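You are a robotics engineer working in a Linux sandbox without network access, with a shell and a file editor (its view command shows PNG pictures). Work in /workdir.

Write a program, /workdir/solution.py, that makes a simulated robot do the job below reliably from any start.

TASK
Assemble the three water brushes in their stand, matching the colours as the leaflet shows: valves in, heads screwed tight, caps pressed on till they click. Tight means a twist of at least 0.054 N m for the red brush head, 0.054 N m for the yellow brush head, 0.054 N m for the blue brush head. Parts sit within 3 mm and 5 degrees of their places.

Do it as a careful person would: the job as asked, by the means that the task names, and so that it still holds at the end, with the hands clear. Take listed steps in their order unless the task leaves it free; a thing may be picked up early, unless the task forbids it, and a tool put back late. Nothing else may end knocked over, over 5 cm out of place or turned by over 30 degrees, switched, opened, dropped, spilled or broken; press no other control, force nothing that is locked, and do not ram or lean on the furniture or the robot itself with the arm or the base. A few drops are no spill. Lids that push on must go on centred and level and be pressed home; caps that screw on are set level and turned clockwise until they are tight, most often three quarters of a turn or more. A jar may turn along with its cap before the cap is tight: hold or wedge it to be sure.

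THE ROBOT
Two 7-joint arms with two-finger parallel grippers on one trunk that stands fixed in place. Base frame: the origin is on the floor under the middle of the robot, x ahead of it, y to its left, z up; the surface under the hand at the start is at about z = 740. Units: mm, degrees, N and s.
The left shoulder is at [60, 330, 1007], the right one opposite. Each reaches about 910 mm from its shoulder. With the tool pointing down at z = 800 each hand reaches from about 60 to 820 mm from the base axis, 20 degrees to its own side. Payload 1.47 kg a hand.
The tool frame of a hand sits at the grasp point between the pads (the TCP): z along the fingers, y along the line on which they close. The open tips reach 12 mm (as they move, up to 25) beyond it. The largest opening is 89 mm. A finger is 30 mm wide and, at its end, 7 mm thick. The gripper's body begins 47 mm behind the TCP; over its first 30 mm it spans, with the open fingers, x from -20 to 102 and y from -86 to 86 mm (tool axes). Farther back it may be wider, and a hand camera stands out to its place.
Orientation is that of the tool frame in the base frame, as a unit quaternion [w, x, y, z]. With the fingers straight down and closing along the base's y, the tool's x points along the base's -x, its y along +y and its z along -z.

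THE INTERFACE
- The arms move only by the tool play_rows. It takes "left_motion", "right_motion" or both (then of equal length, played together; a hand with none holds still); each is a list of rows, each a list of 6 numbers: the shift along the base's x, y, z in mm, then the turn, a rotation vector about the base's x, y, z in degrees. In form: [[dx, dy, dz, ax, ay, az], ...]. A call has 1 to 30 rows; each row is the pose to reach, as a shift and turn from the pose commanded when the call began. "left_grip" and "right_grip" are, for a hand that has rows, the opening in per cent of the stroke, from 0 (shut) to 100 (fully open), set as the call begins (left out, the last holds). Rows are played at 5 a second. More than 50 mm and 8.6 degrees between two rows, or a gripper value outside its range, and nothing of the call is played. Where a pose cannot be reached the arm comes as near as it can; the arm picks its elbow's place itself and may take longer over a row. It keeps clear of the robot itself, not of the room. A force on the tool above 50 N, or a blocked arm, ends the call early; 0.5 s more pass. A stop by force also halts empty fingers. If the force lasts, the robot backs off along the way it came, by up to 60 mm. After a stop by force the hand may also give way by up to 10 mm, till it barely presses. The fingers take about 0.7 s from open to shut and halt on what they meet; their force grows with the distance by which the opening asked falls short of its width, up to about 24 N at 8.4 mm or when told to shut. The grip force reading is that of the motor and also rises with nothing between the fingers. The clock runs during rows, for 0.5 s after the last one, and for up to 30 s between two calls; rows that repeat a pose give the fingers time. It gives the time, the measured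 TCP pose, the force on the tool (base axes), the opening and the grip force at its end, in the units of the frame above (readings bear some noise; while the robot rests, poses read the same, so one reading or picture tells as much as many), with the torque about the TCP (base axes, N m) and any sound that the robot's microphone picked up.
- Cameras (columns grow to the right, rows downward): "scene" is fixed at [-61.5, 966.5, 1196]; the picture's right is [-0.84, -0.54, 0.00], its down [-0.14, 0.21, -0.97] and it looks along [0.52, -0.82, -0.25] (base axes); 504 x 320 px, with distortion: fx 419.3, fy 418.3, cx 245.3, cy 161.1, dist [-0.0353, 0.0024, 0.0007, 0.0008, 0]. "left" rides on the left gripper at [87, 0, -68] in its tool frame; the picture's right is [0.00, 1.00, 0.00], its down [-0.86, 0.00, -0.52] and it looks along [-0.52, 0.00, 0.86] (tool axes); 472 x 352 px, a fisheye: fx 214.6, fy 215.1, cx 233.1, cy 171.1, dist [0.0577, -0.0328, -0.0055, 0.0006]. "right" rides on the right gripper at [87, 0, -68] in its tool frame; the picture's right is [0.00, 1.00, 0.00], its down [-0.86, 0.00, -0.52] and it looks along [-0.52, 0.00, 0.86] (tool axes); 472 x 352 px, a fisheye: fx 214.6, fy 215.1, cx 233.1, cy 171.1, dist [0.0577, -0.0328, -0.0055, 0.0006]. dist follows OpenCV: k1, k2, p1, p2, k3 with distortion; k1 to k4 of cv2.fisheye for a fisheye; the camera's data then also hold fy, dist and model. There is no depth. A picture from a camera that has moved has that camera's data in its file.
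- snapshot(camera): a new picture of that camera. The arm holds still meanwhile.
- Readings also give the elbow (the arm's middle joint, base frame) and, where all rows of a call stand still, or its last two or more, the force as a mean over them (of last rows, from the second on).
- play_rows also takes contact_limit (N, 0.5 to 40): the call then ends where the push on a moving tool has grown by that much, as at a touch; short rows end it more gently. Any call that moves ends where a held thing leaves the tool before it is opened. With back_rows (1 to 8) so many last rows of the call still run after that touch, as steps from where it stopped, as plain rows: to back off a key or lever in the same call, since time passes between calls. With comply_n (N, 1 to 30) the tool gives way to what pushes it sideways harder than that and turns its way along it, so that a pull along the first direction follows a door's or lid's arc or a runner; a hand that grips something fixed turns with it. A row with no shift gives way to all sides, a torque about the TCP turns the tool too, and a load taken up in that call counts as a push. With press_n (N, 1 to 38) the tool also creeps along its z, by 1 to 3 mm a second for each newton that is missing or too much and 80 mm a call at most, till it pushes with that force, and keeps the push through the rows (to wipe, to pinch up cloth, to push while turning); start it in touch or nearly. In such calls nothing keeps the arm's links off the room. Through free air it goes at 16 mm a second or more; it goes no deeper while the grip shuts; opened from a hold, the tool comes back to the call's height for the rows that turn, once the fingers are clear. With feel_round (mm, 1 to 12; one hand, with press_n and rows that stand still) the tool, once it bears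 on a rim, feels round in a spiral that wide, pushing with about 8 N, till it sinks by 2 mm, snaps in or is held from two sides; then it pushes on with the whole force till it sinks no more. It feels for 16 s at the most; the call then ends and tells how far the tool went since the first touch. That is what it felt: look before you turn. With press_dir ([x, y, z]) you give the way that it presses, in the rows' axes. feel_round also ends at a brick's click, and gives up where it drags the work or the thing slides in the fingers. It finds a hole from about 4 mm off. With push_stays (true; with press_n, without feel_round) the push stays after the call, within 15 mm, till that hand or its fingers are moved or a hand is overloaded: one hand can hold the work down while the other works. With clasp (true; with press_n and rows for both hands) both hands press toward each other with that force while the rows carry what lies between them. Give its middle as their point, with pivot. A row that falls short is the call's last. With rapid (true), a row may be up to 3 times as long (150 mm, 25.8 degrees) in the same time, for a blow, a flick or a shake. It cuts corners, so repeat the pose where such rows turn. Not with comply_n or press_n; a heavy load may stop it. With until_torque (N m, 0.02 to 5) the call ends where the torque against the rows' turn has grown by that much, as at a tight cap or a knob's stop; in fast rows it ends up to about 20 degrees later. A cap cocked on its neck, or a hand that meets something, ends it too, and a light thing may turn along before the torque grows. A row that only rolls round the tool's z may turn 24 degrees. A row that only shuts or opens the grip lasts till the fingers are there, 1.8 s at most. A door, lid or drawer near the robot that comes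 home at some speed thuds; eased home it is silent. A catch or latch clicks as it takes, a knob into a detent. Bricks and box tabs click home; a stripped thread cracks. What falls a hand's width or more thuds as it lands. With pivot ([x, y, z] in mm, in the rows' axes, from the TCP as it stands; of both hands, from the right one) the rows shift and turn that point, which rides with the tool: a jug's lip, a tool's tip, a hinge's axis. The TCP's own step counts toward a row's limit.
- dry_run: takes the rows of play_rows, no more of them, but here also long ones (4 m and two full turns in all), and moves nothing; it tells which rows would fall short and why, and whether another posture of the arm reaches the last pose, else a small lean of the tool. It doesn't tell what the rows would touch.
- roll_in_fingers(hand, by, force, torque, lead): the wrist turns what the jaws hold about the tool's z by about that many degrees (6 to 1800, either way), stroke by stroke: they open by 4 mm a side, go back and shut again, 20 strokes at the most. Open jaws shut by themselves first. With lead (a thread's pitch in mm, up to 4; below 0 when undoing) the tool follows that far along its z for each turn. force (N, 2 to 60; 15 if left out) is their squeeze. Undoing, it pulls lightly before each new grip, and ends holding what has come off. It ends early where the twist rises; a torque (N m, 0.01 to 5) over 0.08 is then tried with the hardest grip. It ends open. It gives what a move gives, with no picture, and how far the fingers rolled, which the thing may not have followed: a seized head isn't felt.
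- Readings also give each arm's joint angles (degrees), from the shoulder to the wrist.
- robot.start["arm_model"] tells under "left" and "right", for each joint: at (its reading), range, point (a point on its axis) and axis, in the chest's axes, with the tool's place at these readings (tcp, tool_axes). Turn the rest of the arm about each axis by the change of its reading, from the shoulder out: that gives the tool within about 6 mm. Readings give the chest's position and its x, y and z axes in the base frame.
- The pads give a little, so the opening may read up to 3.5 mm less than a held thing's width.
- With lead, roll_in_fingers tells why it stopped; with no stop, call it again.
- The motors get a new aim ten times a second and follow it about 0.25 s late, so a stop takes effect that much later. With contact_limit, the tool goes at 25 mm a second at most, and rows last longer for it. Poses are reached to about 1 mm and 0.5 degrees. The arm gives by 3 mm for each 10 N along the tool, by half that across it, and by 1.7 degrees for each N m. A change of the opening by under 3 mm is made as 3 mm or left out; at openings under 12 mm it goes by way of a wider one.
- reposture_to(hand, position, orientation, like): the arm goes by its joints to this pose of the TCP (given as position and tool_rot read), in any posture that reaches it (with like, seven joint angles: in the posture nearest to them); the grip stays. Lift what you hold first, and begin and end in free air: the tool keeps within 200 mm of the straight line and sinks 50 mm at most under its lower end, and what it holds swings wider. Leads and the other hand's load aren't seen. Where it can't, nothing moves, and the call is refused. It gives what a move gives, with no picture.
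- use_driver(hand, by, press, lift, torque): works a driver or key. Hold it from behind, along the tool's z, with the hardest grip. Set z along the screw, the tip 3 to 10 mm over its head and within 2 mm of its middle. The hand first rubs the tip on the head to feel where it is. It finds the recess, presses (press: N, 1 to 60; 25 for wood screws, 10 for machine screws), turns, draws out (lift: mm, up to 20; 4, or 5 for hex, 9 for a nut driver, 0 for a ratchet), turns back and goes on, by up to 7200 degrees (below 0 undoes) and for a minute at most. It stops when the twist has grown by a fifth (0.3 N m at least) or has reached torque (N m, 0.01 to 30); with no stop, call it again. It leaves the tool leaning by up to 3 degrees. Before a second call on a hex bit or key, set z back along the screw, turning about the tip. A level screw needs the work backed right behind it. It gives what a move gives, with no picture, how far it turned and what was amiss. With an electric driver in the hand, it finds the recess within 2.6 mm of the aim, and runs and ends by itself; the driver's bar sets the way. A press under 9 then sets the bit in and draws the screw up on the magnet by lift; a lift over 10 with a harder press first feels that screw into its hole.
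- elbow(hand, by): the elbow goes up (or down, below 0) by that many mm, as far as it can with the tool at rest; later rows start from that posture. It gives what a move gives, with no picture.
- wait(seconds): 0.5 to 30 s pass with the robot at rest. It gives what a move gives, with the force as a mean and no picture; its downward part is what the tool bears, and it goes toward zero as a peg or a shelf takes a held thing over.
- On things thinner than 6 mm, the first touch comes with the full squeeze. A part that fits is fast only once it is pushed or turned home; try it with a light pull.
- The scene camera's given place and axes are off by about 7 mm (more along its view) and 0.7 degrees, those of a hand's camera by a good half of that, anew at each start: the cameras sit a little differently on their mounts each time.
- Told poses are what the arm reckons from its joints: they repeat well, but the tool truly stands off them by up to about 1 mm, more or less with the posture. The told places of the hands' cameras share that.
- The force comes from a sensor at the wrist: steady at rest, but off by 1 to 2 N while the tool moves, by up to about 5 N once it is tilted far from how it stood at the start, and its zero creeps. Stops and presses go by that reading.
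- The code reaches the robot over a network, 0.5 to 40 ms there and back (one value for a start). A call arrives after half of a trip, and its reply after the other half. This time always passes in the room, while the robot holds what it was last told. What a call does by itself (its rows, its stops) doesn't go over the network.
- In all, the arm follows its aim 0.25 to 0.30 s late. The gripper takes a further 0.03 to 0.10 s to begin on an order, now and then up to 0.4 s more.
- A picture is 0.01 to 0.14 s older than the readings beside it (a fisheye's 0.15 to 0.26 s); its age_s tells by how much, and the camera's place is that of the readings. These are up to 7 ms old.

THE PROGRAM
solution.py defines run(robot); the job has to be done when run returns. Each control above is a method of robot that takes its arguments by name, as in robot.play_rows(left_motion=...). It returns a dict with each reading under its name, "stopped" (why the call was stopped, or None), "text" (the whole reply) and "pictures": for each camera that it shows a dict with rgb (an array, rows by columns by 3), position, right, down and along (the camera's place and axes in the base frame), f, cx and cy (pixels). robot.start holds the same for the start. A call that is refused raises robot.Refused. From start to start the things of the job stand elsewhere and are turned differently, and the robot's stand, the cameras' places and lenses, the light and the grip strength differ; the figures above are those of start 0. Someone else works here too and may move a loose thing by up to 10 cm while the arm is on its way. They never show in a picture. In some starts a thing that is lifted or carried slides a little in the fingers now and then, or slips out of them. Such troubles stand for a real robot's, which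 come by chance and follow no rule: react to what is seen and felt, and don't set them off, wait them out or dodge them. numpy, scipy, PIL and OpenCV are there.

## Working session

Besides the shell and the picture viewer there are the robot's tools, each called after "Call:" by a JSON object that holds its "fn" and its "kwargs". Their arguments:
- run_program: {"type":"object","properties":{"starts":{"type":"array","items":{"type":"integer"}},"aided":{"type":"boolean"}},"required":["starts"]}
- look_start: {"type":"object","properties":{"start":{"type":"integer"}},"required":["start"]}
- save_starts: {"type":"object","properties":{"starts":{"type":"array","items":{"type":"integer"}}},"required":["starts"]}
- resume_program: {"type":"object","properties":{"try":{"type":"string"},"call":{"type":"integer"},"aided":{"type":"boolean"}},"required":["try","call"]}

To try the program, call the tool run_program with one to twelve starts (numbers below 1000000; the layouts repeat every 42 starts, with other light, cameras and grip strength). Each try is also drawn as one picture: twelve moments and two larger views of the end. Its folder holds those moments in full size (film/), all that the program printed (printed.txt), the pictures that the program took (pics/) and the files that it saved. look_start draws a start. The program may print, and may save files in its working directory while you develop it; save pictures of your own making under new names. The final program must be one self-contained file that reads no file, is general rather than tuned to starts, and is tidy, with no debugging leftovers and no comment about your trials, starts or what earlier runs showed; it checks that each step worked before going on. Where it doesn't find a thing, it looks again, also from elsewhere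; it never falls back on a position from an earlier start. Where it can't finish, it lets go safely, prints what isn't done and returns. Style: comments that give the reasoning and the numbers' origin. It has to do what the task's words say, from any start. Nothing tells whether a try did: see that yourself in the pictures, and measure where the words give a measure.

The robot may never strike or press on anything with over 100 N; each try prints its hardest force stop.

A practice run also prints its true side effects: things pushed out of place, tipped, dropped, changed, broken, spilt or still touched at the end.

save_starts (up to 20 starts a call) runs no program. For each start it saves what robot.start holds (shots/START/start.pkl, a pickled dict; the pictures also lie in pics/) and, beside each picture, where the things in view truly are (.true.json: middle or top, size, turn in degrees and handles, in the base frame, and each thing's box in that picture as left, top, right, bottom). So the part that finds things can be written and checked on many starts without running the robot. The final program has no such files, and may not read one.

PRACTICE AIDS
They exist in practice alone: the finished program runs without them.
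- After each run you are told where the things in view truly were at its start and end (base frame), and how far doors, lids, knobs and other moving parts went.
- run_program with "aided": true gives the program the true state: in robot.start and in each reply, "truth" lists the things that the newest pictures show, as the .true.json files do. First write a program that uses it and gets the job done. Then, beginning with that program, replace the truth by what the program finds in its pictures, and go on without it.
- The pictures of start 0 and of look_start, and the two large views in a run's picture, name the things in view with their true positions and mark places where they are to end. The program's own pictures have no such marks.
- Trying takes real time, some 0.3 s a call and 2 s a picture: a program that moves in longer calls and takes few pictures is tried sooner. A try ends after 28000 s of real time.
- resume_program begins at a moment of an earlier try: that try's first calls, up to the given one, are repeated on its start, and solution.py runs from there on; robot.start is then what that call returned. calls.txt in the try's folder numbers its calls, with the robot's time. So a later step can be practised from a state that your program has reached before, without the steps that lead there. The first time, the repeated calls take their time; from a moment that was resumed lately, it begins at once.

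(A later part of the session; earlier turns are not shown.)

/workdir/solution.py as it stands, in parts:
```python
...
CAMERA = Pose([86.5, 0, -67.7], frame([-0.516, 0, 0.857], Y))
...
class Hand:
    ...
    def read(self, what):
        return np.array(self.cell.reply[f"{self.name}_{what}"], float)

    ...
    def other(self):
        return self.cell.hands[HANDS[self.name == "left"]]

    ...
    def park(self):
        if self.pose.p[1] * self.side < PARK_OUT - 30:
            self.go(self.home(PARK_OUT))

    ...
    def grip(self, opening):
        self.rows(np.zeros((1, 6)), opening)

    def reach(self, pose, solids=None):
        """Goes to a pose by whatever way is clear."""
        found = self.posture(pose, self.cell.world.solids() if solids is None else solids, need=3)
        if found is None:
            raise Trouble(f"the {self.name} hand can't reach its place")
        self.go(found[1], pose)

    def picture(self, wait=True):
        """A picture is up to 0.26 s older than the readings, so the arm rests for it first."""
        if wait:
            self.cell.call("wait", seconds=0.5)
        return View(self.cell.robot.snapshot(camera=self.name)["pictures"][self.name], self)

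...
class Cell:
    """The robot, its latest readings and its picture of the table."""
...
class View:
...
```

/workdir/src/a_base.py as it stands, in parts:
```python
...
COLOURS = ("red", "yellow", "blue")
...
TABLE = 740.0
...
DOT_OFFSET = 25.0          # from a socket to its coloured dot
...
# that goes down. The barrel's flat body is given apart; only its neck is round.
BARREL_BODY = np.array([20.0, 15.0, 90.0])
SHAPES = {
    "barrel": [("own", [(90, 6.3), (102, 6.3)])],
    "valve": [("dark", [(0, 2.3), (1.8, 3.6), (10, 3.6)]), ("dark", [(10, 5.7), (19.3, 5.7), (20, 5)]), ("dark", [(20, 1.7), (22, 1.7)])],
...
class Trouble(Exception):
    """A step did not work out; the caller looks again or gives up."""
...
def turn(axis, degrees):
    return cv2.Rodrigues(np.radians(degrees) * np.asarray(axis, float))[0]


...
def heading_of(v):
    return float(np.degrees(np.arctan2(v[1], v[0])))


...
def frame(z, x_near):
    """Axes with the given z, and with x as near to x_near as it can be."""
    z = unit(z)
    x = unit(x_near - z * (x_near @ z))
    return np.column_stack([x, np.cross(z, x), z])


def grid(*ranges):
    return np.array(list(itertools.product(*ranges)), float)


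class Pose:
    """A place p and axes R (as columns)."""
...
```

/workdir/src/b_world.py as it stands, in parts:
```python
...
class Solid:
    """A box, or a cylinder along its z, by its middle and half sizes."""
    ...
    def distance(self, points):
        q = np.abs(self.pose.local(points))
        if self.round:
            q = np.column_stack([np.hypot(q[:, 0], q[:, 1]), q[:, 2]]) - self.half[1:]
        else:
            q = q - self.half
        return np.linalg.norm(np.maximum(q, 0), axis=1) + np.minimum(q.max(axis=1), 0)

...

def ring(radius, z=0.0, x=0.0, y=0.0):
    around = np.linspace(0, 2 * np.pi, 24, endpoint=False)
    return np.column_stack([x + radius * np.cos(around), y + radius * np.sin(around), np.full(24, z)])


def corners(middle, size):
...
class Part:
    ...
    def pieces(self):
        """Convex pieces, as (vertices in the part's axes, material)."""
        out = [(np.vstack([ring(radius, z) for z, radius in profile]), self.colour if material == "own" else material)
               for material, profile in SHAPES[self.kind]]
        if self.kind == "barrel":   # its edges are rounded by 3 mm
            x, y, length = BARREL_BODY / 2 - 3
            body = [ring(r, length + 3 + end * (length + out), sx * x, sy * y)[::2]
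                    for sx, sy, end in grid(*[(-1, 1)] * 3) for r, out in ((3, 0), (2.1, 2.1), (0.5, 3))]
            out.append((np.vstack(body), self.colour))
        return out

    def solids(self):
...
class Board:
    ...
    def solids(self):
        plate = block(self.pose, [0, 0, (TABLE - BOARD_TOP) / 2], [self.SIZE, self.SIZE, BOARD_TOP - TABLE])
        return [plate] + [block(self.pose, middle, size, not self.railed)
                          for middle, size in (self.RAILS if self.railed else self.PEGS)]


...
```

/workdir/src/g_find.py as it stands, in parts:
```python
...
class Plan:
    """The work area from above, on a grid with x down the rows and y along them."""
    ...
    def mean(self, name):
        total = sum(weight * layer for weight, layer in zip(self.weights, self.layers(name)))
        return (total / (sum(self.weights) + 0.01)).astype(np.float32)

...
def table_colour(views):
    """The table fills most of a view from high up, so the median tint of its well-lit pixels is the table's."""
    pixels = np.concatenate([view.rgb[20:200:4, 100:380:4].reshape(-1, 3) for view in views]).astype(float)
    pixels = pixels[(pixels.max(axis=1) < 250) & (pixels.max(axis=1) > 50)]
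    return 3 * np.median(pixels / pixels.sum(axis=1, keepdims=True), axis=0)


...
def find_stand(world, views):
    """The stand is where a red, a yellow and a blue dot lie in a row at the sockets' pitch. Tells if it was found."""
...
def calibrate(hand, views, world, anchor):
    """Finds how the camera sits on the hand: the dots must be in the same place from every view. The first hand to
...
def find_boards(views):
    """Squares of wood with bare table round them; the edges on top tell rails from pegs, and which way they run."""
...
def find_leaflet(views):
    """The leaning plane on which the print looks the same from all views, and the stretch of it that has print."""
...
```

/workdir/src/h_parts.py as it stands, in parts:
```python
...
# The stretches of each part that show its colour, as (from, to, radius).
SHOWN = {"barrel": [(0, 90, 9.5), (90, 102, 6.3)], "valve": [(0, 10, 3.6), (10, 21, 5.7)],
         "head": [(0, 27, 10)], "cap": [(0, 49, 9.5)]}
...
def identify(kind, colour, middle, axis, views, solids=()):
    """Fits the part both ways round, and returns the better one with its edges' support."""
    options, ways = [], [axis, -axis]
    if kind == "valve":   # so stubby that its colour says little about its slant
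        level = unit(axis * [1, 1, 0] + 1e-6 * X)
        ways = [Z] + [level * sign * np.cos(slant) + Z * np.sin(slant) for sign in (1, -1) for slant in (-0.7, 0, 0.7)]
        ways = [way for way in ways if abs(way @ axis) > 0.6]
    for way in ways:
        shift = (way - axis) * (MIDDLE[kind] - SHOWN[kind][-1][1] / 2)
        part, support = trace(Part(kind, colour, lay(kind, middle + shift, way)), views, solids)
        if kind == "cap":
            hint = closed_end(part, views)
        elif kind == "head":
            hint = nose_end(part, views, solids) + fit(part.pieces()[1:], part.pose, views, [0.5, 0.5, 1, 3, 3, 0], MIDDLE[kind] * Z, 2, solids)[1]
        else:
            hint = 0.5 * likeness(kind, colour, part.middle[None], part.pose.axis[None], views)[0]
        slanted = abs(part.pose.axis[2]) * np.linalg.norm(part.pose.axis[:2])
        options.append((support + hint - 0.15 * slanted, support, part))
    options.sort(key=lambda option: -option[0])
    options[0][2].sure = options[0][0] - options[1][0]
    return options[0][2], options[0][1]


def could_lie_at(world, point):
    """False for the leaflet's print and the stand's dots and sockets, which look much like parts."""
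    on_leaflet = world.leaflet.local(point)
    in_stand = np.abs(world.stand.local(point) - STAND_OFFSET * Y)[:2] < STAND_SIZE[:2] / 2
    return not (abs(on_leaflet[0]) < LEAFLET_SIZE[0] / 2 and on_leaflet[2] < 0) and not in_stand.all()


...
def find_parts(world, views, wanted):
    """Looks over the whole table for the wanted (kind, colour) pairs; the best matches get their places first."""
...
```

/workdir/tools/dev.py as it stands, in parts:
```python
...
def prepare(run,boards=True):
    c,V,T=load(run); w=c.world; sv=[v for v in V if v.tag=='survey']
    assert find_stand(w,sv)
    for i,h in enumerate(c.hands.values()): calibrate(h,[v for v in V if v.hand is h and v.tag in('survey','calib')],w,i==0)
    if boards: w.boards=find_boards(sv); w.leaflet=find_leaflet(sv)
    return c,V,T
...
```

```bash
cd /workdir && python3 - <<'E'
s=open('/workdir/src/a_base.py').read()
s=s.replace('[(90, 6.3), (102, 6.3)]','[(90, 6.5), (102, 6.5)]').replace("np.array([20.0, 15.0, 90.0])","np.array([20.0, 15.0, 90.5])")
open('/workdir/src/a_base.py','w').write(s)
s=open('/workdir/src/b_world.py').read()
a=s.index('        if self.kind == "barrel":   # its edges'); b=s.index('            out.append((np.vstack(body)')
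s=s[:a]+'''        if self.kind == "barrel":   # its long edges are rounded by 4.5 mm, its ends by 3 mm
            x, y, half = BARREL_BODY / 2 - [4.5, 4.5, 0]
            body = [ring(radius, half + end * (half - short), sx * x, sy * y)[::2]
                    for sx, sy, end in grid(*[(-1, 1)] * 3) for radius, short in ((4.5, 3), (3.6, 0.9), (1.5, 0))]
'''+s[b:]
s=s.replace('''

def ring(radius, z=0.0, x=0.0, y=0.0):
    around = np.linspace(0, 2 * np.pi, 24, endpoint=False)
''','''

def ring(radius, z=0.0, x=0.0, y=0.0):
    around = np.arange(24) * np.pi / 12
''')
open('/workdir/src/b_world.py','w').write(s)
s=open('/workdir/src/h_parts.py').read()
s=s.replace("(90, 102, 6.3)","(90, 102, 6.5)").replace("hint - 0.15 * slanted","hint - 0.3 * slanted")
open('/workdir/src/h_parts.py','w').write(s)
s=open('/workdir/src/g_find.py').read()
s+='''

def find_clutter(world, views):
    """Boxes over whatever else is big and colourful. Its height isn't seen, so it is taken as that of a folded shirt."""
    plan = Plan(views, TABLE + 10, 6.0)
    strange = plan.mean("colourful") > 0.6
    points = plan.points.reshape(-1, 3)
    for solid in world.solids():
        if solid not in world.clutter:
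            strange &= solid.distance(points).reshape(strange.shape) > 8
    strange &= plan.mean("wood") < 0.4
    strange = cv2.morphologyEx(strange.astype(np.uint8), cv2.MORPH_OPEN, np.ones((6, 6), np.uint8))
    boxes = []
    for row in range(0, len(strange), 5):   # strips of 30 mm follow the outline closely enough
        ends = np.flatnonzero(np.diff(np.r_[0, strange[row:row + 5].max(axis=0), 0].astype(int))).reshape(-1, 2)
        for first, last in plan.LOW[1] + (ends - 0.5) * plan.step:
            middle = np.array([plan.LOW[0] + (row + 2) * plan.step, (first + last) / 2, TABLE + 15])
            if could_lie_at(world, middle):
                boxes.append(Solid(Pose(middle, np.eye(3)), [15, (last - first) / 2, 15]))
                if last - first > 60:
                    boxes.append(Solid(Pose(middle + 30 * Z, np.eye(3)), [15, (last - first) / 2 - 25, 20]))
    return boxes
'''
open('/workdir/src/g_find.py','w').write(s)
E
cat > src/j_survey.py <<'E'


# ---------------------------------------------------------------- getting to know the table

# Places of the camera (y toward the hand's own side), and how far the fingers lean forward there. The first three see
# that half of the table from three directions; the others look again, lower and from elsewhere.
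SURVEY = [((470, 370, 1080), 40), ((470, 90, 1080), 40), ((680, 230, 1060), 32)]
SURVEY_AGAIN = [((330, 250, 1050), 30), ((560, 480, 1000), 35), ((600, 20, 1040), 30), ((730, 400, 1000), 35)]
EVERY_PART = [(kind, colour) for kind in ("barrel", "head", "cap") for colour in COLOURS] + [("valve", None)] * 3


def survey(hand, places=SURVEY):
    """Pictures of the table from high up, with the fingers shut so that they hide little."""
    hand.other.park()
    hand.grip(0)
    views = []
    for eye, lean in places:
        R = frame(turn(Y, -lean) @ -Z, X)
        try:
            hand.reach(Pose(np.array(eye) * [1, hand.side, 1] - R @ CAMERA.p, R))
            views.append(hand.picture())
        except Trouble as trouble:
            print(trouble)
    return views


def circle_stand(hand):
    """Pictures of the dots with the hand turned and tilted in turn; only that tells its camera's offset from theirs."""
    middle, views = hand.cell.world.stand([0, DOT_OFFSET / 2, 0]), []
    outward = heading_of(middle - hand.arm.points[0])
    for yaw, lean, height in ((0, 55, 75), (-115, 0, 60), (0, 0, 100), (115, 0, 60)):
        R = turn(Z, outward + yaw) @ frame(turn(Y, -lean) @ -Z, X)
        ray = R @ turn(Y, 13) @ CAMERA.axis
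        for higher in (0, 40):
            eye = middle + ray * (height + higher + (R @ CAMERA.p)[2]) / ray[2]
            try:
                hand.reach(Pose(eye - R @ CAMERA.p, R))
            except Trouble:
                continue
            views.append(hand.picture())
            break
    return views


def explore(cell):
    """Finds the fixtures, measures both cameras' mounts on the stand's dots, and then finds the parts."""
    world, views = cell.world, []
    for hand in cell.hands.values():
        own = survey(hand)
        hand.white = table_colour(own)
        if world.stand is None:
            if not find_stand(world, own):
                own += survey(hand, SURVEY_AGAIN)
                if not find_stand(world, own):
                    raise Trouble("the stand isn't found")
            world.leaflet = find_leaflet(own)
        calibrate(hand, own + circle_stand(hand), world, anchor=not views)
        views += own
    world.leaflet, world.boards = find_leaflet(views), find_boards(views)
    world.loose = find_parts(world, views, EVERY_PART)
    world.clutter = find_clutter(world, views)
E
cat > exp/collect2.py <<'E'
import pickle, time
LOG=[]; TAG=['survey']; T={}
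_V=View.__init__
def _init(s,pic,hand):
    _V(s,pic,hand); LOG.append(dict(tag=TAG[0],cam=hand.name,pic=pic,read={k:v for k,v in hand.cell.reply.items() if k not in('pictures','truth','text')}))
View.__init__=_init
_c=circle_stand
def circle_stand(hand):
    TAG[0]='calib'; r=_c(hand); TAG[0]='survey'; return r
def run(robot):
    cell=Cell(robot); _s=robot.snapshot
    class R:
        def __getattr__(s,k): return getattr(robot,k)
        def snapshot(s,**k):
            r=_s(**k)
            for t in r.get('truth',[]):
                if 'centre' in t: T[t['name'],tuple(t['centre'])]=t
            return r
    cell.robot=R()
    try: explore(cell); print('found',len(cell.world.loose),'cpu',round(time.process_time()))
    finally: pickle.dump(dict(log=LOG,truth=list(T.values())),open('log.pkl','wb'))
E
cat src/*.py exp/collect2.py > solution.py; python3 -c "
exec(open('tools/dev.py').read())
c,V,T=prepare('015_start3'); sv=[v for v in V if v.tag=='survey']; print(len(find_clutter(c.world,sv)))
"
```

```text
20
```

Call:
{"fn": "run_program", "kwargs": {"starts": [0,1,2,5,6,7,8,9,10,11,12,13], "aided": true}}

```text
start 0: the program ran to its end; ended at 67 s after 49 calls; force stops 0; side effects: none; picture: runs/016_start0/film.png
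truly, at the start (base frame, mm): water brush stand middle [542.0, -48.0, 758.0], turned 104.0 degrees; red water brush barrel middle [566.0, 134.0, 768.0], turned -97.0 degrees; yellow water brush barrel middle [581.0, 257.0, 768.0], turned -97.0 degrees; flow valve middle [705.0, 276.0, 760.0], turned -31.0 degrees; blue water brush barrel middle [573.0, 195.0, 768.0], turned -97.0 degrees; flow valve middle [599.0, 286.0, 760.0], turned 6.0 degrees; red brush head middle [792.0, -296.0, 750.0], turned 172.0 degrees; red brush cap middle [767.0, -206.0, 750.0], turned 8.0 degrees; yellow brush head middle [622.0, -375.0, 759.0], turned -170.0 degrees; yellow brush cap middle [757.0, -360.0, 750.0], turned 3.0 degrees; blue brush head middle [540.0, -208.0, 758.0], turned -10.0 degrees; blue brush cap middle [636.0, -252.0, 759.0], turned 88.0 degrees; water brush parts board middle [635.0, -280.0, 748.0], turned -90.0 degrees; water brush parts board middle [602.0, 192.0, 751.0], turned -97.0 degrees
truly, at the end (base frame, mm): water brush stand middle [542.0, -48.0, 758.0], turned 104.0 degrees; red water brush barrel middle [566.0, 134.0, 768.0], turned -97.0 degrees; flow valve middle [674.0, 92.0, 760.0], turned -151.0 degrees; yellow water brush barrel middle [581.0, 257.0, 768.0], turned -97.0 degrees; flow valve middle [705.0, 276.0, 760.0], turned -31.0 degrees; blue water brush barrel middle [573.0, 195.0, 768.0], turned -97.0 degrees; flow valve middle [599.0, 286.0, 760.0], turned 6.0 degrees; red brush head middle [792.0, -296.0, 750.0], turned 172.0 degrees; red brush cap middle [767.0, -206.0, 750.0], turned 8.0 degrees; yellow brush head middle [622.0, -375.0, 759.0], turned -170.0 degrees; yellow brush cap middle [757.0, -360.0, 750.0], turned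 3.0 degrees; blue brush head middle [540.0, -208.0, 758.0], turned -10.0 degrees; blue brush cap middle [636.0, -252.0, 759.0], turned 88.0 degrees; water brush parts board middle [635.0, -280.0, 748.0], turned -90.0 degrees; water brush parts board middle [602.0, 192.0, 751.0], turned -97.0 degrees; water brush leaflet middle [875.0, -50.0, 873.0], turned -90.0 degrees
found 12 cpu 22

start 1: the program ran to its end; ended at 70 s after 46 calls; force stops 0; side effects: none; picture: runs/016_start1/film.png
truly, at the start (base frame, mm): water brush stand middle [536.0, 79.0, 758.0], turned 8.0 degrees; red water brush barrel middle [611.0, 216.0, 768.0], turned -88.0 degrees; flow valve middle [697.0, 388.0, 751.0], turned 130.0 degrees; yellow water brush barrel middle [606.0, 340.0, 768.0], turned -88.0 degrees; flow valve middle [729.0, 186.0, 760.0], turned 179.0 degrees; blue water brush barrel middle [608.0, 278.0, 768.0], turned -88.0 degrees; flow valve middle [667.0, 182.0, 760.0], turned -101.0 degrees; red brush head middle [575.0, -238.0, 778.0], turned 36.0 degrees; red brush cap middle [679.0, -341.0, 750.0], turned 95.0 degrees; yellow brush head middle [684.0, -116.0, 759.0], turned 175.0 degrees; yellow brush cap middle [611.0, -161.0, 759.0], turned 111.0 degrees; blue brush head middle [751.0, -188.0, 749.0], turned 1.0 degrees; blue brush cap middle [639.0, -200.0, 759.0], turned 114.0 degrees; red painting shirt middle [562.0, -487.0, 762.0], its own corners (two of the hem, then the upper outer ends) [[542.0, -529.0, 741.0], [577.0, -494.0, 762.0], [496.0, -571.0, 743.0], [637.0, -519.0, 741.0]], the middle of its top edge [484.0, -387.0, 744.0], 24% lying open; water brush parts board middle [637.0, 279.0, 751.0], turned -88.0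 degrees
truly, at the end (base frame, mm): water brush stand middle [536.0, 79.0, 758.0], turned 8.0 degrees; red water brush barrel middle [611.0, 216.0, 768.0], turned -88.0 degrees; flow valve middle [697.0, 388.0, 751.0], turned 130.0 degrees; yellow water brush barrel middle [606.0, 340.0, 768.0], turned -88.0 degrees; flow valve middle [729.0, 186.0, 760.0], turned 179.0 degrees; blue water brush barrel middle [608.0, 278.0, 768.0], turned -88.0 degrees; flow valve middle [667.0, 182.0, 760.0], turned -101.0 degrees; red brush head middle [575.0, -238.0, 778.0], turned 36.0 degrees; red brush cap middle [679.0, -341.0, 750.0], turned 95.0 degrees; yellow brush head middle [684.0, -116.0, 759.0], turned 175.0 degrees; yellow brush cap middle [611.0, -161.0, 759.0], turned 111.0 degrees; blue brush head middle [751.0, -188.0, 749.0], turned 1.0 degrees; blue brush cap middle [639.0, -200.0, 759.0], turned 114.0 degrees; water brush parts board middle [622.0, -174.0, 748.0], turned -87.0 degrees; water brush parts board middle [637.0, 279.0, 751.0], turned -88.0 degrees; water brush leaflet middle [878.0, -5.0, 873.0], turned -90.0 degrees
found 12 cpu 22

start 2: the program ran to its end; ended at 65 s after 48 calls; force stops 0; side effects: none; picture: runs/016_start2/film.png
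truly, at the start (base frame, mm): water brush stand middle [587.0, 39.0, 758.0], turned 16.0 degrees; red water brush barrel middle [614.0, 166.0, 768.0], turned -88.0 degrees; flow valve middle [536.0, 218.0, 751.0], turned -56.0 degrees; yellow water brush barrel middle [610.0, 290.0, 768.0], turned -88.0 degrees; flow valve middle [728.0, 327.0, 760.0], turned 50.0 degrees; blue water brush barrel middle [612.0, 228.0, 768.0], turned -88.0 degrees; flow valve middle [609.0, 134.0, 760.0], turned -82.0 degrees; red brush head middle [652.0, -277.0, 758.0], turned 152.0 degrees; red brush cap middle [771.0, -253.0, 750.0], turned 168.0 degrees; yellow brush head middle [787.0, -328.0, 750.0], turned -50.0 degrees; yellow brush cap middle [538.0, -148.0, 759.0], turned 5.0 degrees; blue brush head middle [686.0, -364.0, 750.0], turned 146.0 degrees; blue brush cap middle [536.0, -321.0, 758.0], turned 104.0 degrees; water brush parts board middle [641.0, 229.0, 751.0], turned -88.0 degrees; water brush parts board middle [627.0, -222.0, 748.0], turned -85.0 degrees
truly, at the end (base frame, mm): water brush stand middle [587.0, 39.0, 758.0], turned 16.0 degrees; red water brush barrel middle [614.0, 166.0, 768.0], turned -88.0 degrees; flow valve middle [536.0, 218.0, 751.0], turned -56.0 degrees; yellow water brush barrel middle [610.0, 290.0, 768.0], turned -88.0 degrees; flow valve middle [728.0, 327.0, 760.0], turned 50.0 degrees; blue water brush barrel middle [612.0, 228.0, 768.0], turned -88.0 degrees; flow valve middle [609.0, 134.0, 760.0], turned -82.0 degrees; red brush head middle [652.0, -277.0, 758.0], turned 152.0 degrees; red brush cap middle [771.0, -253.0, 750.0], turned 168.0 degrees; yellow brush head middle [787.0, -328.0, 750.0], turned -50.0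 degrees; yellow brush cap middle [538.0, -148.0, 759.0], turned 5.0 degrees; blue brush head middle [686.0, -364.0, 750.0], turned 146.0 degrees; blue brush cap middle [536.0, -321.0, 758.0], turned 104.0 degrees; water brush parts board middle [641.0, 229.0, 751.0], turned -88.0 degrees; water brush leaflet middle [878.0, 30.0, 873.0], turned -89.0 degrees; water brush parts board middle [627.0, -222.0, 748.0], turned -85.0 degrees
found 12 cpu 17

start 5: the program ran to its end; ended at 56 s after 41 calls; force stops 0; side effects: none; picture: runs/016_start5/film.png
truly, at the start (base frame, mm): water brush stand middle [646.0, 93.0, 758.0], turned -179.0 degrees; red water brush barrel middle [664.0, 212.0, 768.0], turned -90.0 degrees; flow valve middle [845.0, 206.0, 746.0], turned -33.0 degrees; yellow water brush barrel middle [663.0, 336.0, 768.0], turned -90.0 degrees; flow valve middle [632.0, 372.0, 760.0], turned -102.0 degrees; blue water brush barrel middle [663.0, 274.0, 768.0], turned -90.0 degrees; flow valve middle [665.0, 178.0, 760.0], turned -61.0 degrees; red brush head middle [717.0, -119.0, 758.0], turned -26.0 degrees; red brush cap middle [687.0, -71.0, 756.0], turned 31.0 degrees; yellow brush head middle [639.0, -57.0, 750.0], turned 60.0 degrees; yellow brush cap middle [815.0, -206.0, 750.0], turned -7.0 degrees; blue brush head middle [568.0, -124.0, 752.0], turned 142.0 degrees; blue brush cap middle [696.0, -172.0, 759.0], turned -32.0 degrees; red painting shirt middle [612.0, -487.0, 762.0], its own corners (two of the hem, then the upper outer ends) [[592.0, -529.0, 741.0], [626.0, -494.0, 762.0], [545.0, -571.0, 743.0], [686.0, -519.0, 741.0]], the middle of its top edge [534.0, -387.0, 744.0], 24% lying open
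truly, at the end (base frame, mm): water brush stand middle [646.0, 93.0, 758.0], turned -179.0 degrees; red water brush barrel middle [664.0, 212.0, 768.0], turned -90.0 degrees; flow valve middle [845.0, 206.0, 746.0], turned -33.0 degrees; yellow water brush barrel middle [663.0, 336.0, 768.0], turned -90.0 degrees; flow valve middle [632.0, 372.0, 760.0], turned -102.0 degrees; blue water brush barrel middle [663.0, 274.0, 768.0], turned -90.0 degrees; flow valve middle [665.0, 178.0, 760.0], turned -61.0 degrees; red brush head middle [717.0, -119.0, 758.0], turned -26.0 degrees; red brush cap middle [687.0, -71.0, 756.0], turned 31.0 degrees; yellow brush head middle [639.0, -57.0, 750.0], turned 60.0 degrees; yellow brush cap middle [815.0, -206.0, 750.0], turned -7.0 degrees; blue brush head middle [568.0, -124.0, 752.0], turned 142.0 degrees; blue brush cap middle [696.0, -172.0, 759.0], turned -32.0 degrees; water brush parts board middle [692.0, 274.0, 751.0], turned -90.0 degrees; water brush parts board middle [685.0, -180.0, 748.0], turned -90.0 degrees; water brush leaflet middle [929.0, -25.0, 873.0], turned -91.0 degrees
found 12 cpu 18

start 6: the program ran to its end; ended at 59 s after 42 calls; force stops 0; side effects: none; picture: runs/016_start6/film.png
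truly, at the start (base frame, mm): water brush stand middle [675.0, 47.0, 758.0], turned -160.0 degrees; red water brush barrel middle [669.0, 225.0, 768.0], turned -110.0 degrees; yellow water brush barrel middle [712.0, 341.0, 768.0], turned -110.0 degrees; blue water brush barrel middle [690.0, 283.0, 768.0], turned -110.0 degrees; flow valve middle [736.0, 191.0, 760.0], turned 171.0 degrees; red brush head middle [693.0, -276.0, 759.0], turned -41.0 degrees; red brush cap middle [732.0, -121.0, 759.0], turned -45.0 degrees; yellow brush head middle [640.0, -143.0, 759.0], turned -53.0 degrees; yellow brush cap middle [667.0, -213.0, 759.0], turned -41.0 degrees; blue brush head middle [738.0, -170.0, 759.0], turned -66.0 degrees; blue brush cap middle [917.0, -199.0, 750.0], turned 4.0 degrees; water brush parts board middle [717.0, 273.0, 751.0], turned -110.0 degrees
truly, at the end (base frame, mm): water brush stand middle [675.0, 47.0, 758.0], turned -160.0 degrees; red water brush barrel middle [669.0, 225.0, 768.0], turned -110.0 degrees; yellow water brush barrel middle [712.0, 341.0, 768.0], turned -110.0 degrees; blue water brush barrel middle [690.0, 283.0, 768.0], turned -110.0 degrees; flow valve middle [736.0, 191.0, 760.0], turned 171.0 degrees; red brush head middle [693.0, -276.0, 759.0], turned -41.0 degrees; red brush cap middle [732.0, -121.0, 759.0], turned -45.0 degrees; yellow brush head middle [640.0, -143.0, 759.0], turned -53.0 degrees; yellow brush cap middle [667.0, -213.0, 759.0], turned -41.0 degrees; blue brush head middle [738.0, -170.0, 759.0], turned -66.0 degrees; blue brush cap middle [917.0, -199.0, 750.0], turned 4.0 degrees; water brush parts board middle [735.0, -180.0, 748.0], turned -90.0 degrees; water brush parts board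 middle [717.0, 273.0, 751.0], turned -110.0 degrees; water brush leaflet middle [981.0, 39.0, 873.0], turned -90.0 degrees
found 11 cpu 17

start 7: the program ran to its end; ended at 65 s after 47 calls; force stops 0; side effects: none; picture: runs/016_start7/film.png
truly, at the start (base frame, mm): water brush stand middle [529.0, -107.0, 758.0], turned 100.0 degrees; red water brush barrel middle [591.0, 68.0, 768.0], turned -90.0 degrees; flow valve middle [676.0, 123.0, 760.0], turned -89.0 degrees; yellow water brush barrel middle [591.0, 192.0, 768.0], turned -90.0 degrees; flow valve middle [604.0, 225.0, 760.0], turned 145.0 degrees; blue water brush barrel middle [591.0, 130.0, 768.0], turned -90.0 degrees; flow valve middle [729.0, 113.0, 751.0], turned 40.0 degrees; red brush head middle [450.0, -350.0, 750.0], turned -172.0 degrees; red brush cap middle [619.0, -426.0, 759.0], turned 77.0 degrees; yellow brush head middle [646.0, -289.0, 759.0], turned 16.0 degrees; yellow brush cap middle [645.0, -364.0, 759.0], turned -103.0 degrees; blue brush head middle [730.0, -326.0, 759.0], turned -10.0 degrees; blue brush cap middle [457.0, -239.0, 750.0], turned 177.0 degrees; water brush parts board middle [620.0, 130.0, 751.0], turned -90.0 degrees; water brush parts board middle [635.0, -330.0, 748.0], turned -90.0 degrees
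truly, at the end (base frame, mm): water brush stand middle [529.0, -107.0, 758.0], turned 100.0 degrees; red water brush barrel middle [591.0, 68.0, 768.0], turned -90.0 degrees; flow valve middle [676.0, 123.0, 760.0], turned -89.0 degrees; yellow water brush barrel middle [591.0, 192.0, 768.0], turned -90.0 degrees; flow valve middle [604.0, 225.0, 760.0], turned 145.0 degrees; blue water brush barrel middle [591.0, 130.0, 768.0], turned -90.0 degrees; flow valve middle [729.0, 113.0, 751.0], turned 40.0 degrees; red brush head middle [450.0, -350.0, 750.0], turned -172.0 degrees; red brush cap middle [619.0, -426.0, 759.0], turned 77.0 degrees; yellow brush head middle [646.0, -289.0, 759.0], turned 16.0 degrees; yellow brush cap middle [645.0, -364.0, 759.0], turned -103.0 degrees; blue brush head middle [730.0, -326.0, 759.0], turned -10.0 degrees; blue brush cap middle [457.0, -239.0, 750.0], turned 177.0 degrees; water brush parts board middle [635.0, -330.0, 748.0], turned -90.0 degrees; water brush leaflet middle [849.0, -214.0, 873.0], turned -89.0 degrees; water brush parts board middle [620.0, 130.0, 751.0], turned -90.0 degrees
found 12 cpu 17

start 8: the program ran to its end; ended at 68 s after 47 calls; force stops 0; side effects: none; picture: runs/016_start8/film.png
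truly, at the start (base frame, mm): water brush stand middle [549.0, -52.0, 758.0], turned -166.0 degrees; red water brush barrel middle [603.0, 173.0, 768.0], turned -98.0 degrees; yellow water brush barrel middle [620.0, 295.0, 768.0], turned -98.0 degrees; blue water brush barrel middle [612.0, 234.0, 768.0], turned -98.0 degrees; flow valve middle [680.0, 186.0, 760.0], turned 88.0 degrees; red brush head middle [654.0, -326.0, 759.0], turned 18.0 degrees; red brush cap middle [727.0, -288.0, 759.0], turned -83.0 degrees; yellow brush head middle [619.0, -316.0, 759.0], turned 103.0 degrees; yellow brush cap middle [759.0, -161.0, 750.0], turned -8.0 degrees; blue brush head middle [697.0, -170.0, 759.0], turned -154.0 degrees; blue brush cap middle [557.0, -298.0, 759.0], turned 166.0 degrees; water brush parts board middle [640.0, 230.0, 751.0], turned -98.0 degrees; water brush parts board middle [630.0, -245.0, 748.0], turned -97.0 degrees; red painting shirt middle [562.0, -537.0, 762.0], its own corners (two of the hem, then the upper outer ends) [[542.0, -579.0, 741.0], [577.0, -544.0, 762.0], [496.0, -621.0, 743.0], [637.0, -569.0, 741.0]], the middle of its top edge [484.0, -437.0, 744.0], 24% lying open
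truly, at the end (base frame, mm): water brush stand middle [549.0, -52.0, 758.0], turned -166.0 degrees; red water brush barrel middle [603.0, 173.0, 768.0], turned -98.0 degrees; flow valve middle [758.0, 237.0, 746.0], turned 63.0 degrees; yellow water brush barrel middle [620.0, 295.0, 768.0], turned -98.0 degrees; flow valve middle [729.0, 193.0, 760.0], turned -73.0 degrees; blue water brush barrel middle [612.0, 234.0, 768.0], turned -98.0 degrees; flow valve middle [680.0, 186.0, 760.0], turned 88.0 degrees; red brush head middle [654.0, -326.0, 759.0], turned 18.0 degrees; red brush cap middle [727.0, -288.0, 759.0], turned -83.0 degrees; yellow brush head middle [619.0, -316.0, 759.0], turned 103.0 degrees; yellow brush cap middle [759.0, -161.0, 750.0], turned -8.0 degrees; blue brush head middle [697.0, -170.0, 759.0], turned -154.0 degrees; blue brush cap middle [557.0, -298.0, 759.0], turned 166.0 degrees; water brush parts board middle [630.0, -245.0, 748.0], turned -97.0 degrees; water brush leaflet middle [876.0, 31.0, 873.0], turned -89.0 degrees; water brush parts board middle [640.0, 230.0, 751.0], turned -98.0 degrees
found 12 cpu 21

start 9: the program crashed; ended at 65 s after 48 calls; force stops 0; side effects: none; picture: runs/016_start9/film.png
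truly, at the start (base frame, mm): water brush stand middle [646.0, -3.0, 758.0], turned 178.0 degrees; red water brush barrel middle [614.0, 230.0, 768.0], turned -93.0 degrees; flow valve middle [751.0, 446.0, 746.0], turned -4.0 degrees; yellow water brush barrel middle [622.0, 354.0, 768.0], turned -93.0 degrees; flow valve middle [690.0, 318.0, 760.0], turned 178.0 degrees; blue water brush barrel middle [618.0, 292.0, 768.0], turned -93.0 degrees; flow valve middle [705.0, 179.0, 751.0], turned 88.0 degrees; red brush head middle [759.0, -110.0, 758.0], turned 42.0 degrees; red brush cap middle [591.0, -90.0, 759.0], turned 81.0 degrees; yellow brush head middle [605.0, -374.0, 750.0], turned 82.0 degrees; yellow brush cap middle [589.0, -186.0, 759.0], turned 22.0 degrees; blue brush head middle [792.0, -23.0, 750.0], turned -131.0 degrees; blue brush cap middle [709.0, -350.0, 750.0], turned -63.0 degrees; water brush parts board middle [685.0, -180.0, 748.0], turned -90.0 degrees; water brush parts board middle [647.0, 291.0, 751.0], turned -93.0 degrees
truly, at the end (base frame, mm): water brush stand middle [685.0, 90.0, 758.0], turned -178.0 degrees; red water brush barrel middle [614.0, 230.0, 768.0], turned -93.0 degrees; flow valve middle [751.0, 446.0, 746.0], turned -4.0 degrees; yellow water brush barrel middle [622.0, 354.0, 768.0], turned -93.0 degrees; blue water brush barrel middle [618.0, 292.0, 768.0], turned -93.0 degrees; flow valve middle [705.0, 179.0, 751.0], turned 88.0 degrees; red brush head middle [759.0, -110.0, 758.0], turned 42.0 degrees; red brush cap middle [591.0, -90.0, 759.0], turned 81.0 degrees; yellow brush head middle [605.0, -374.0, 750.0], turned 82.0 degrees; yellow brush cap middle [589.0, -186.0, 759.0], turned 22.0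 degrees; blue brush head middle [792.0, -23.0, 750.0], turned -131.0 degrees; blue brush cap middle [709.0, -350.0, 750.0], turned -63.0 degrees; water brush parts board middle [685.0, -180.0, 748.0], turned -90.0 degrees; water brush leaflet middle [923.0, 49.0, 873.0], turned -90.0 degrees; water brush parts board middle [647.0, 291.0, 751.0], turned -93.0 degrees
Traceback (most recent call last):
  File "solution.py", line 1241, in run
    try: explore(cell); print('found',len(cell.world.loose),'cpu',round(time.process_time()))
         ~~~~~~~^^^^^^
  File "solution.py", line 1217, in explore
    calibrate(hand, own + circle_stand(hand), world, anchor=not views)
    ~~~~~~~~~^^^^^^^^^^^^^^^^^^^^^^^^^^^^^^^^^^^^^^^^^^^^^^^^^^^^^^^^^
  File "solution.py", line 893, in calibrate
    raise Trouble(f"the {hand.name} camera sees too little of the stand's dots")
<run_path>.Trouble: the right camera sees too little of the stand's dots

start 10: the program ran to its end; ended at 67 s after 47 calls; force stops 0; side effects: none; picture: runs/016_start10/film.png
truly, at the start (base frame, mm): water brush stand middle [601.0, 57.0, 758.0], turned -4.0 degrees; red water brush barrel middle [656.0, 168.0, 768.0], turned -90.0 degrees; yellow water brush barrel middle [656.0, 292.0, 768.0], turned -90.0 degrees; flow valve middle [653.0, 135.0, 760.0], turned 10.0 degrees; blue water brush barrel middle [656.0, 230.0, 768.0], turned -90.0 degrees; flow valve middle [781.0, 199.0, 760.0], turned -19.0 degrees; red brush head middle [759.0, -271.0, 759.0], turned 149.0 degrees; red brush cap middle [699.0, -288.0, 759.0], turned -76.0 degrees; yellow brush head middle [555.0, -154.0, 750.0], turned -176.0 degrees; yellow brush cap middle [685.0, -167.0, 759.0],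 turned 77.0 degrees; blue brush head middle [589.0, -251.0, 759.0], turned 82.0 degrees; blue brush cap middle [667.0, -224.0, 759.0], turned -43.0 degrees; red painting shirt middle [612.0, -537.0, 762.0], its own corners (two of the hem, then the upper outer ends) [[592.0, -579.0, 741.0], [627.0, -544.0, 762.0], [546.0, -621.0, 743.0], [687.0, -569.0, 741.0]], the middle of its top edge [534.0, -437.0, 744.0], 24% lying open
truly, at the end (base frame, mm): water brush stand middle [601.0, 57.0, 758.0], turned -4.0 degrees; red water brush barrel middle [656.0, 168.0, 768.0], turned -90.0 degrees; flow valve middle [807.0, 150.0, 746.0], turned 92.0 degrees; yellow water brush barrel middle [656.0, 292.0, 768.0], turned -90.0 degrees; flow valve middle [653.0, 135.0, 760.0], turned 10.0 degrees; blue water brush barrel middle [656.0, 230.0, 768.0], turned -90.0 degrees; flow valve middle [781.0, 199.0, 760.0], turned -19.0 degrees; red brush head middle [759.0, -271.0, 759.0], turned 149.0 degrees; red brush cap middle [699.0, -288.0, 759.0], turned -76.0 degrees; yellow brush head middle [555.0, -154.0, 750.0], turned -176.0 degrees; yellow brush cap middle [685.0, -167.0, 759.0], turned 77.0 degrees; blue brush head middle [589.0, -251.0, 759.0], turned 82.0 degrees; blue brush cap middle [667.0, -224.0, 759.0], turned -43.0 degrees; water brush parts board middle [685.0, 230.0, 751.0], turned -90.0 degrees; water brush parts board middle [688.0, -231.0, 748.0], turned -92.0 degrees; water brush leaflet middle [926.0, 49.0, 873.0], turned -90.0 degrees
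found 12 cpu 17

start 11: the program ran to its end; ended at 67 s after 49 calls; force stops 0; side effects: none; picture: runs/016_start11/film.png
truly, at the start (base frame, mm): water brush stand middle [556.0, 59.0, 758.0], turned 83.0 degrees; red water brush barrel middle [607.0, 221.0, 768.0], turned -90.0 degrees; flow valve middle [528.0, 304.0, 751.0], turned 37.0 degrees; yellow water brush barrel middle [607.0, 345.0, 768.0], turned -90.0 degrees; flow valve middle [735.0, 370.0, 760.0], turned -115.0 degrees; blue water brush barrel middle [607.0, 283.0, 768.0], turned -90.0 degrees; flow valve middle [652.0, 191.0, 760.0], turned -1.0 degrees; red brush head middle [701.0, -207.0, 758.0], turned 144.0 degrees; red brush cap middle [672.0, -134.0, 759.0], turned 13.0 degrees; yellow brush head middle [593.0, -135.0, 758.0], turned 159.0 degrees; yellow brush cap middle [713.0, -111.0, 759.0], turned -9.0 degrees; blue brush head middle [653.0, -210.0, 758.0], turned -85.0 degrees; blue brush cap middle [506.0, -115.0, 750.0], turned -176.0 degrees; water brush parts board middle [637.0, -182.0, 748.0], turned -91.0 degrees; water brush parts board middle [636.0, 283.0, 751.0], turned -90.0 degrees; red painting shirt middle [562.0, -487.0, 762.0], its own corners (two of the hem, then the upper outer ends) [[542.0, -529.0, 741.0], [577.0, -494.0, 762.0], [496.0, -571.0, 743.0], [637.0, -519.0, 741.0]], the middle of its top edge [484.0, -387.0, 744.0], 24% lying open
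truly, at the end (base frame, mm): water brush stand middle [556.0, 59.0, 758.0], turned 83.0 degrees; red water brush barrel middle [607.0, 221.0, 768.0], turned -90.0 degrees; flow valve middle [528.0, 304.0, 751.0], turned 37.0 degrees; yellow water brush barrel middle [607.0, 345.0, 768.0], turned -90.0 degrees; flow valve middle [735.0, 370.0, 760.0], turned -115.0 degrees; blue water brush barrel middle [607.0, 283.0, 768.0], turned -90.0 degrees; flow valve middle [652.0, 191.0, 760.0], turned -1.0 degrees; red brush head middle [701.0, -207.0, 758.0], turned 144.0 degrees; red brush cap middle [672.0, -134.0, 759.0], turned 13.0 degrees; yellow brush head middle [593.0, -135.0, 758.0], turned 159.0 degrees; yellow brush cap middle [713.0, -111.0, 759.0], turned -9.0 degrees; blue brush head middle [653.0, -210.0, 758.0], turned -85.0 degrees; blue brush cap middle [506.0, -115.0, 750.0], turned -176.0 degrees; water brush parts board middle [637.0, -182.0, 748.0], turned -91.0 degrees; water brush leaflet middle [871.0, -7.0, 873.0], turned -93.0 degrees; water brush parts board middle [636.0, 283.0, 751.0], turned -90.0 degrees
found 12 cpu 18

start 12: the program ran to its end; ended at 65 s after 48 calls; force stops 0; side effects: none; picture: runs/016_start12/film.png
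truly, at the start (base frame, mm): water brush stand middle [583.0, 13.0, 758.0], turned 68.0 degrees; red water brush barrel middle [605.0, 168.0, 768.0], turned -90.0 degrees; flow valve middle [802.0, 290.0, 746.0], turned -105.0 degrees; yellow water brush barrel middle [606.0, 292.0, 768.0], turned -90.0 degrees; flow valve middle [705.0, 138.0, 760.0], turned 114.0 degrees; blue water brush barrel middle [605.0, 230.0, 768.0], turned -90.0 degrees; red brush head middle [555.0, -208.0, 758.0], turned 72.0 degrees; red brush cap middle [550.0, -255.0, 759.0], turned -169.0 degrees; yellow brush head middle [750.0, -217.0, 749.0], turned 10.0 degrees; yellow brush cap middle [542.0, -147.0, 759.0], turned -43.0 degrees; blue brush head middle [767.0, -178.0, 749.0], turned 4.0 degrees; blue brush cap middle [721.0, -326.0, 758.0], turned 116.0 degrees; water brush parts board middle [635.0, -230.0, 748.0], turned -90.0 degrees; red painting shirt middle [562.0, -537.0, 762.0], its own corners (two of the hem, then the upper outer ends) [[542.0, -579.0, 741.0], [577.0, -544.0, 762.0], [496.0, -621.0, 743.0], [637.0, -569.0, 741.0]], the middle of its top edge [484.0, -437.0, 744.0], 24% lying open
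truly, at the end (base frame, mm): water brush stand middle [583.0, 13.0, 758.0], turned 68.0 degrees; red water brush barrel middle [605.0, 168.0, 768.0], turned -90.0 degrees; flow valve middle [802.0, 290.0, 746.0], turned -105.0 degrees; yellow water brush barrel middle [606.0, 292.0, 768.0], turned -90.0 degrees; flow valve middle [705.0, 138.0, 760.0], turned 114.0 degrees; blue water brush barrel middle [605.0, 230.0, 768.0], turned -90.0 degrees; red brush head middle [555.0, -208.0, 758.0], turned 72.0 degrees; red brush cap middle [550.0, -255.0, 759.0], turned -169.0 degrees; yellow brush head middle [750.0, -217.0, 749.0], turned 10.0 degrees; yellow brush cap middle [542.0, -147.0, 759.0], turned -43.0 degrees; blue brush head middle [767.0, -178.0, 749.0], turned 4.0 degrees; blue brush cap middle [721.0, -326.0, 758.0], turned 116.0 degrees; water brush parts board middle [635.0, -230.0, 748.0], turned -90.0 degrees; water brush leaflet middle [875.0, 0.0, 873.0], turned -90.0 degrees; water brush parts board middle [634.0, 230.0, 751.0], turned -90.0 degrees
found 12 cpu 17

start 13: the program ran to its end; ended at 57 s after 42 calls; force stops 0; side effects: none; picture: runs/016_start13/film.png
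truly, at the start (base frame, mm): water brush stand middle [608.0, -126.0, 758.0], turned 178.0 degrees; red water brush barrel middle [610.0, 58.0, 768.0], turned -88.0 degrees; flow valve middle [702.0, 211.0, 760.0], turned 16.0 degrees; yellow water brush barrel middle [606.0, 182.0, 768.0], turned -88.0 degrees; flow valve middle [614.0, 148.0, 755.0], turned 91.0 degrees; blue water brush barrel middle [608.0, 120.0, 768.0], turned -88.0 degrees; flow valve middle [655.0, 108.0, 755.0], turned 101.0 degrees; red brush head middle [637.0, -334.0, 758.0], turned -140.0 degrees; red brush cap middle [631.0, -489.0, 750.0], turned -126.0 degrees; yellow brush head middle [615.0, -268.0, 758.0], turned -29.0 degrees; yellow brush cap middle [566.0, -338.0, 759.0], turned 8.0 degrees; blue brush head middle [544.0, -253.0, 758.0], turned -53.0 degrees; blue brush cap middle [726.0, -271.0, 759.0], turned 13.0 degrees; water brush parts board middle [637.0, 121.0, 751.0], turned -88.0 degrees; water brush parts board middle [631.0, -329.0, 748.0], turned -89.0 degrees
truly, at the end (base frame, mm): water brush stand middle [608.0, -126.0, 758.0], turned 178.0 degrees; red water brush barrel middle [610.0, 58.0, 768.0], turned -88.0 degrees; flow valve middle [702.0, 211.0, 760.0], turned 16.0 degrees; yellow water brush barrel middle [606.0, 182.0, 768.0], turned -88.0 degrees; flow valve middle [614.0, 148.0, 755.0], turned 91.0 degrees; blue water brush barrel middle [608.0, 120.0, 768.0], turned -88.0 degrees; flow valve middle [655.0, 108.0, 755.0], turned 101.0 degrees; red brush head middle [637.0, -334.0, 758.0], turned -140.0 degrees; red brush cap middle [631.0, -489.0, 750.0], turned -126.0 degrees; yellow brush head middle [615.0, -268.0, 758.0], turned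 -29.0 degrees; yellow brush cap middle [566.0, -338.0, 759.0], turned 8.0 degrees; blue brush head middle [544.0, -253.0, 758.0], turned -53.0 degrees; blue brush cap middle [726.0, -271.0, 759.0], turned 13.0 degrees; water brush parts board middle [631.0, -329.0, 748.0], turned -89.0 degrees; water brush leaflet middle [871.0, -114.0, 873.0], turned -92.0 degrees; water brush parts board middle [637.0, 121.0, 751.0], turned -88.0 degrees
found 12 cpu 19
```

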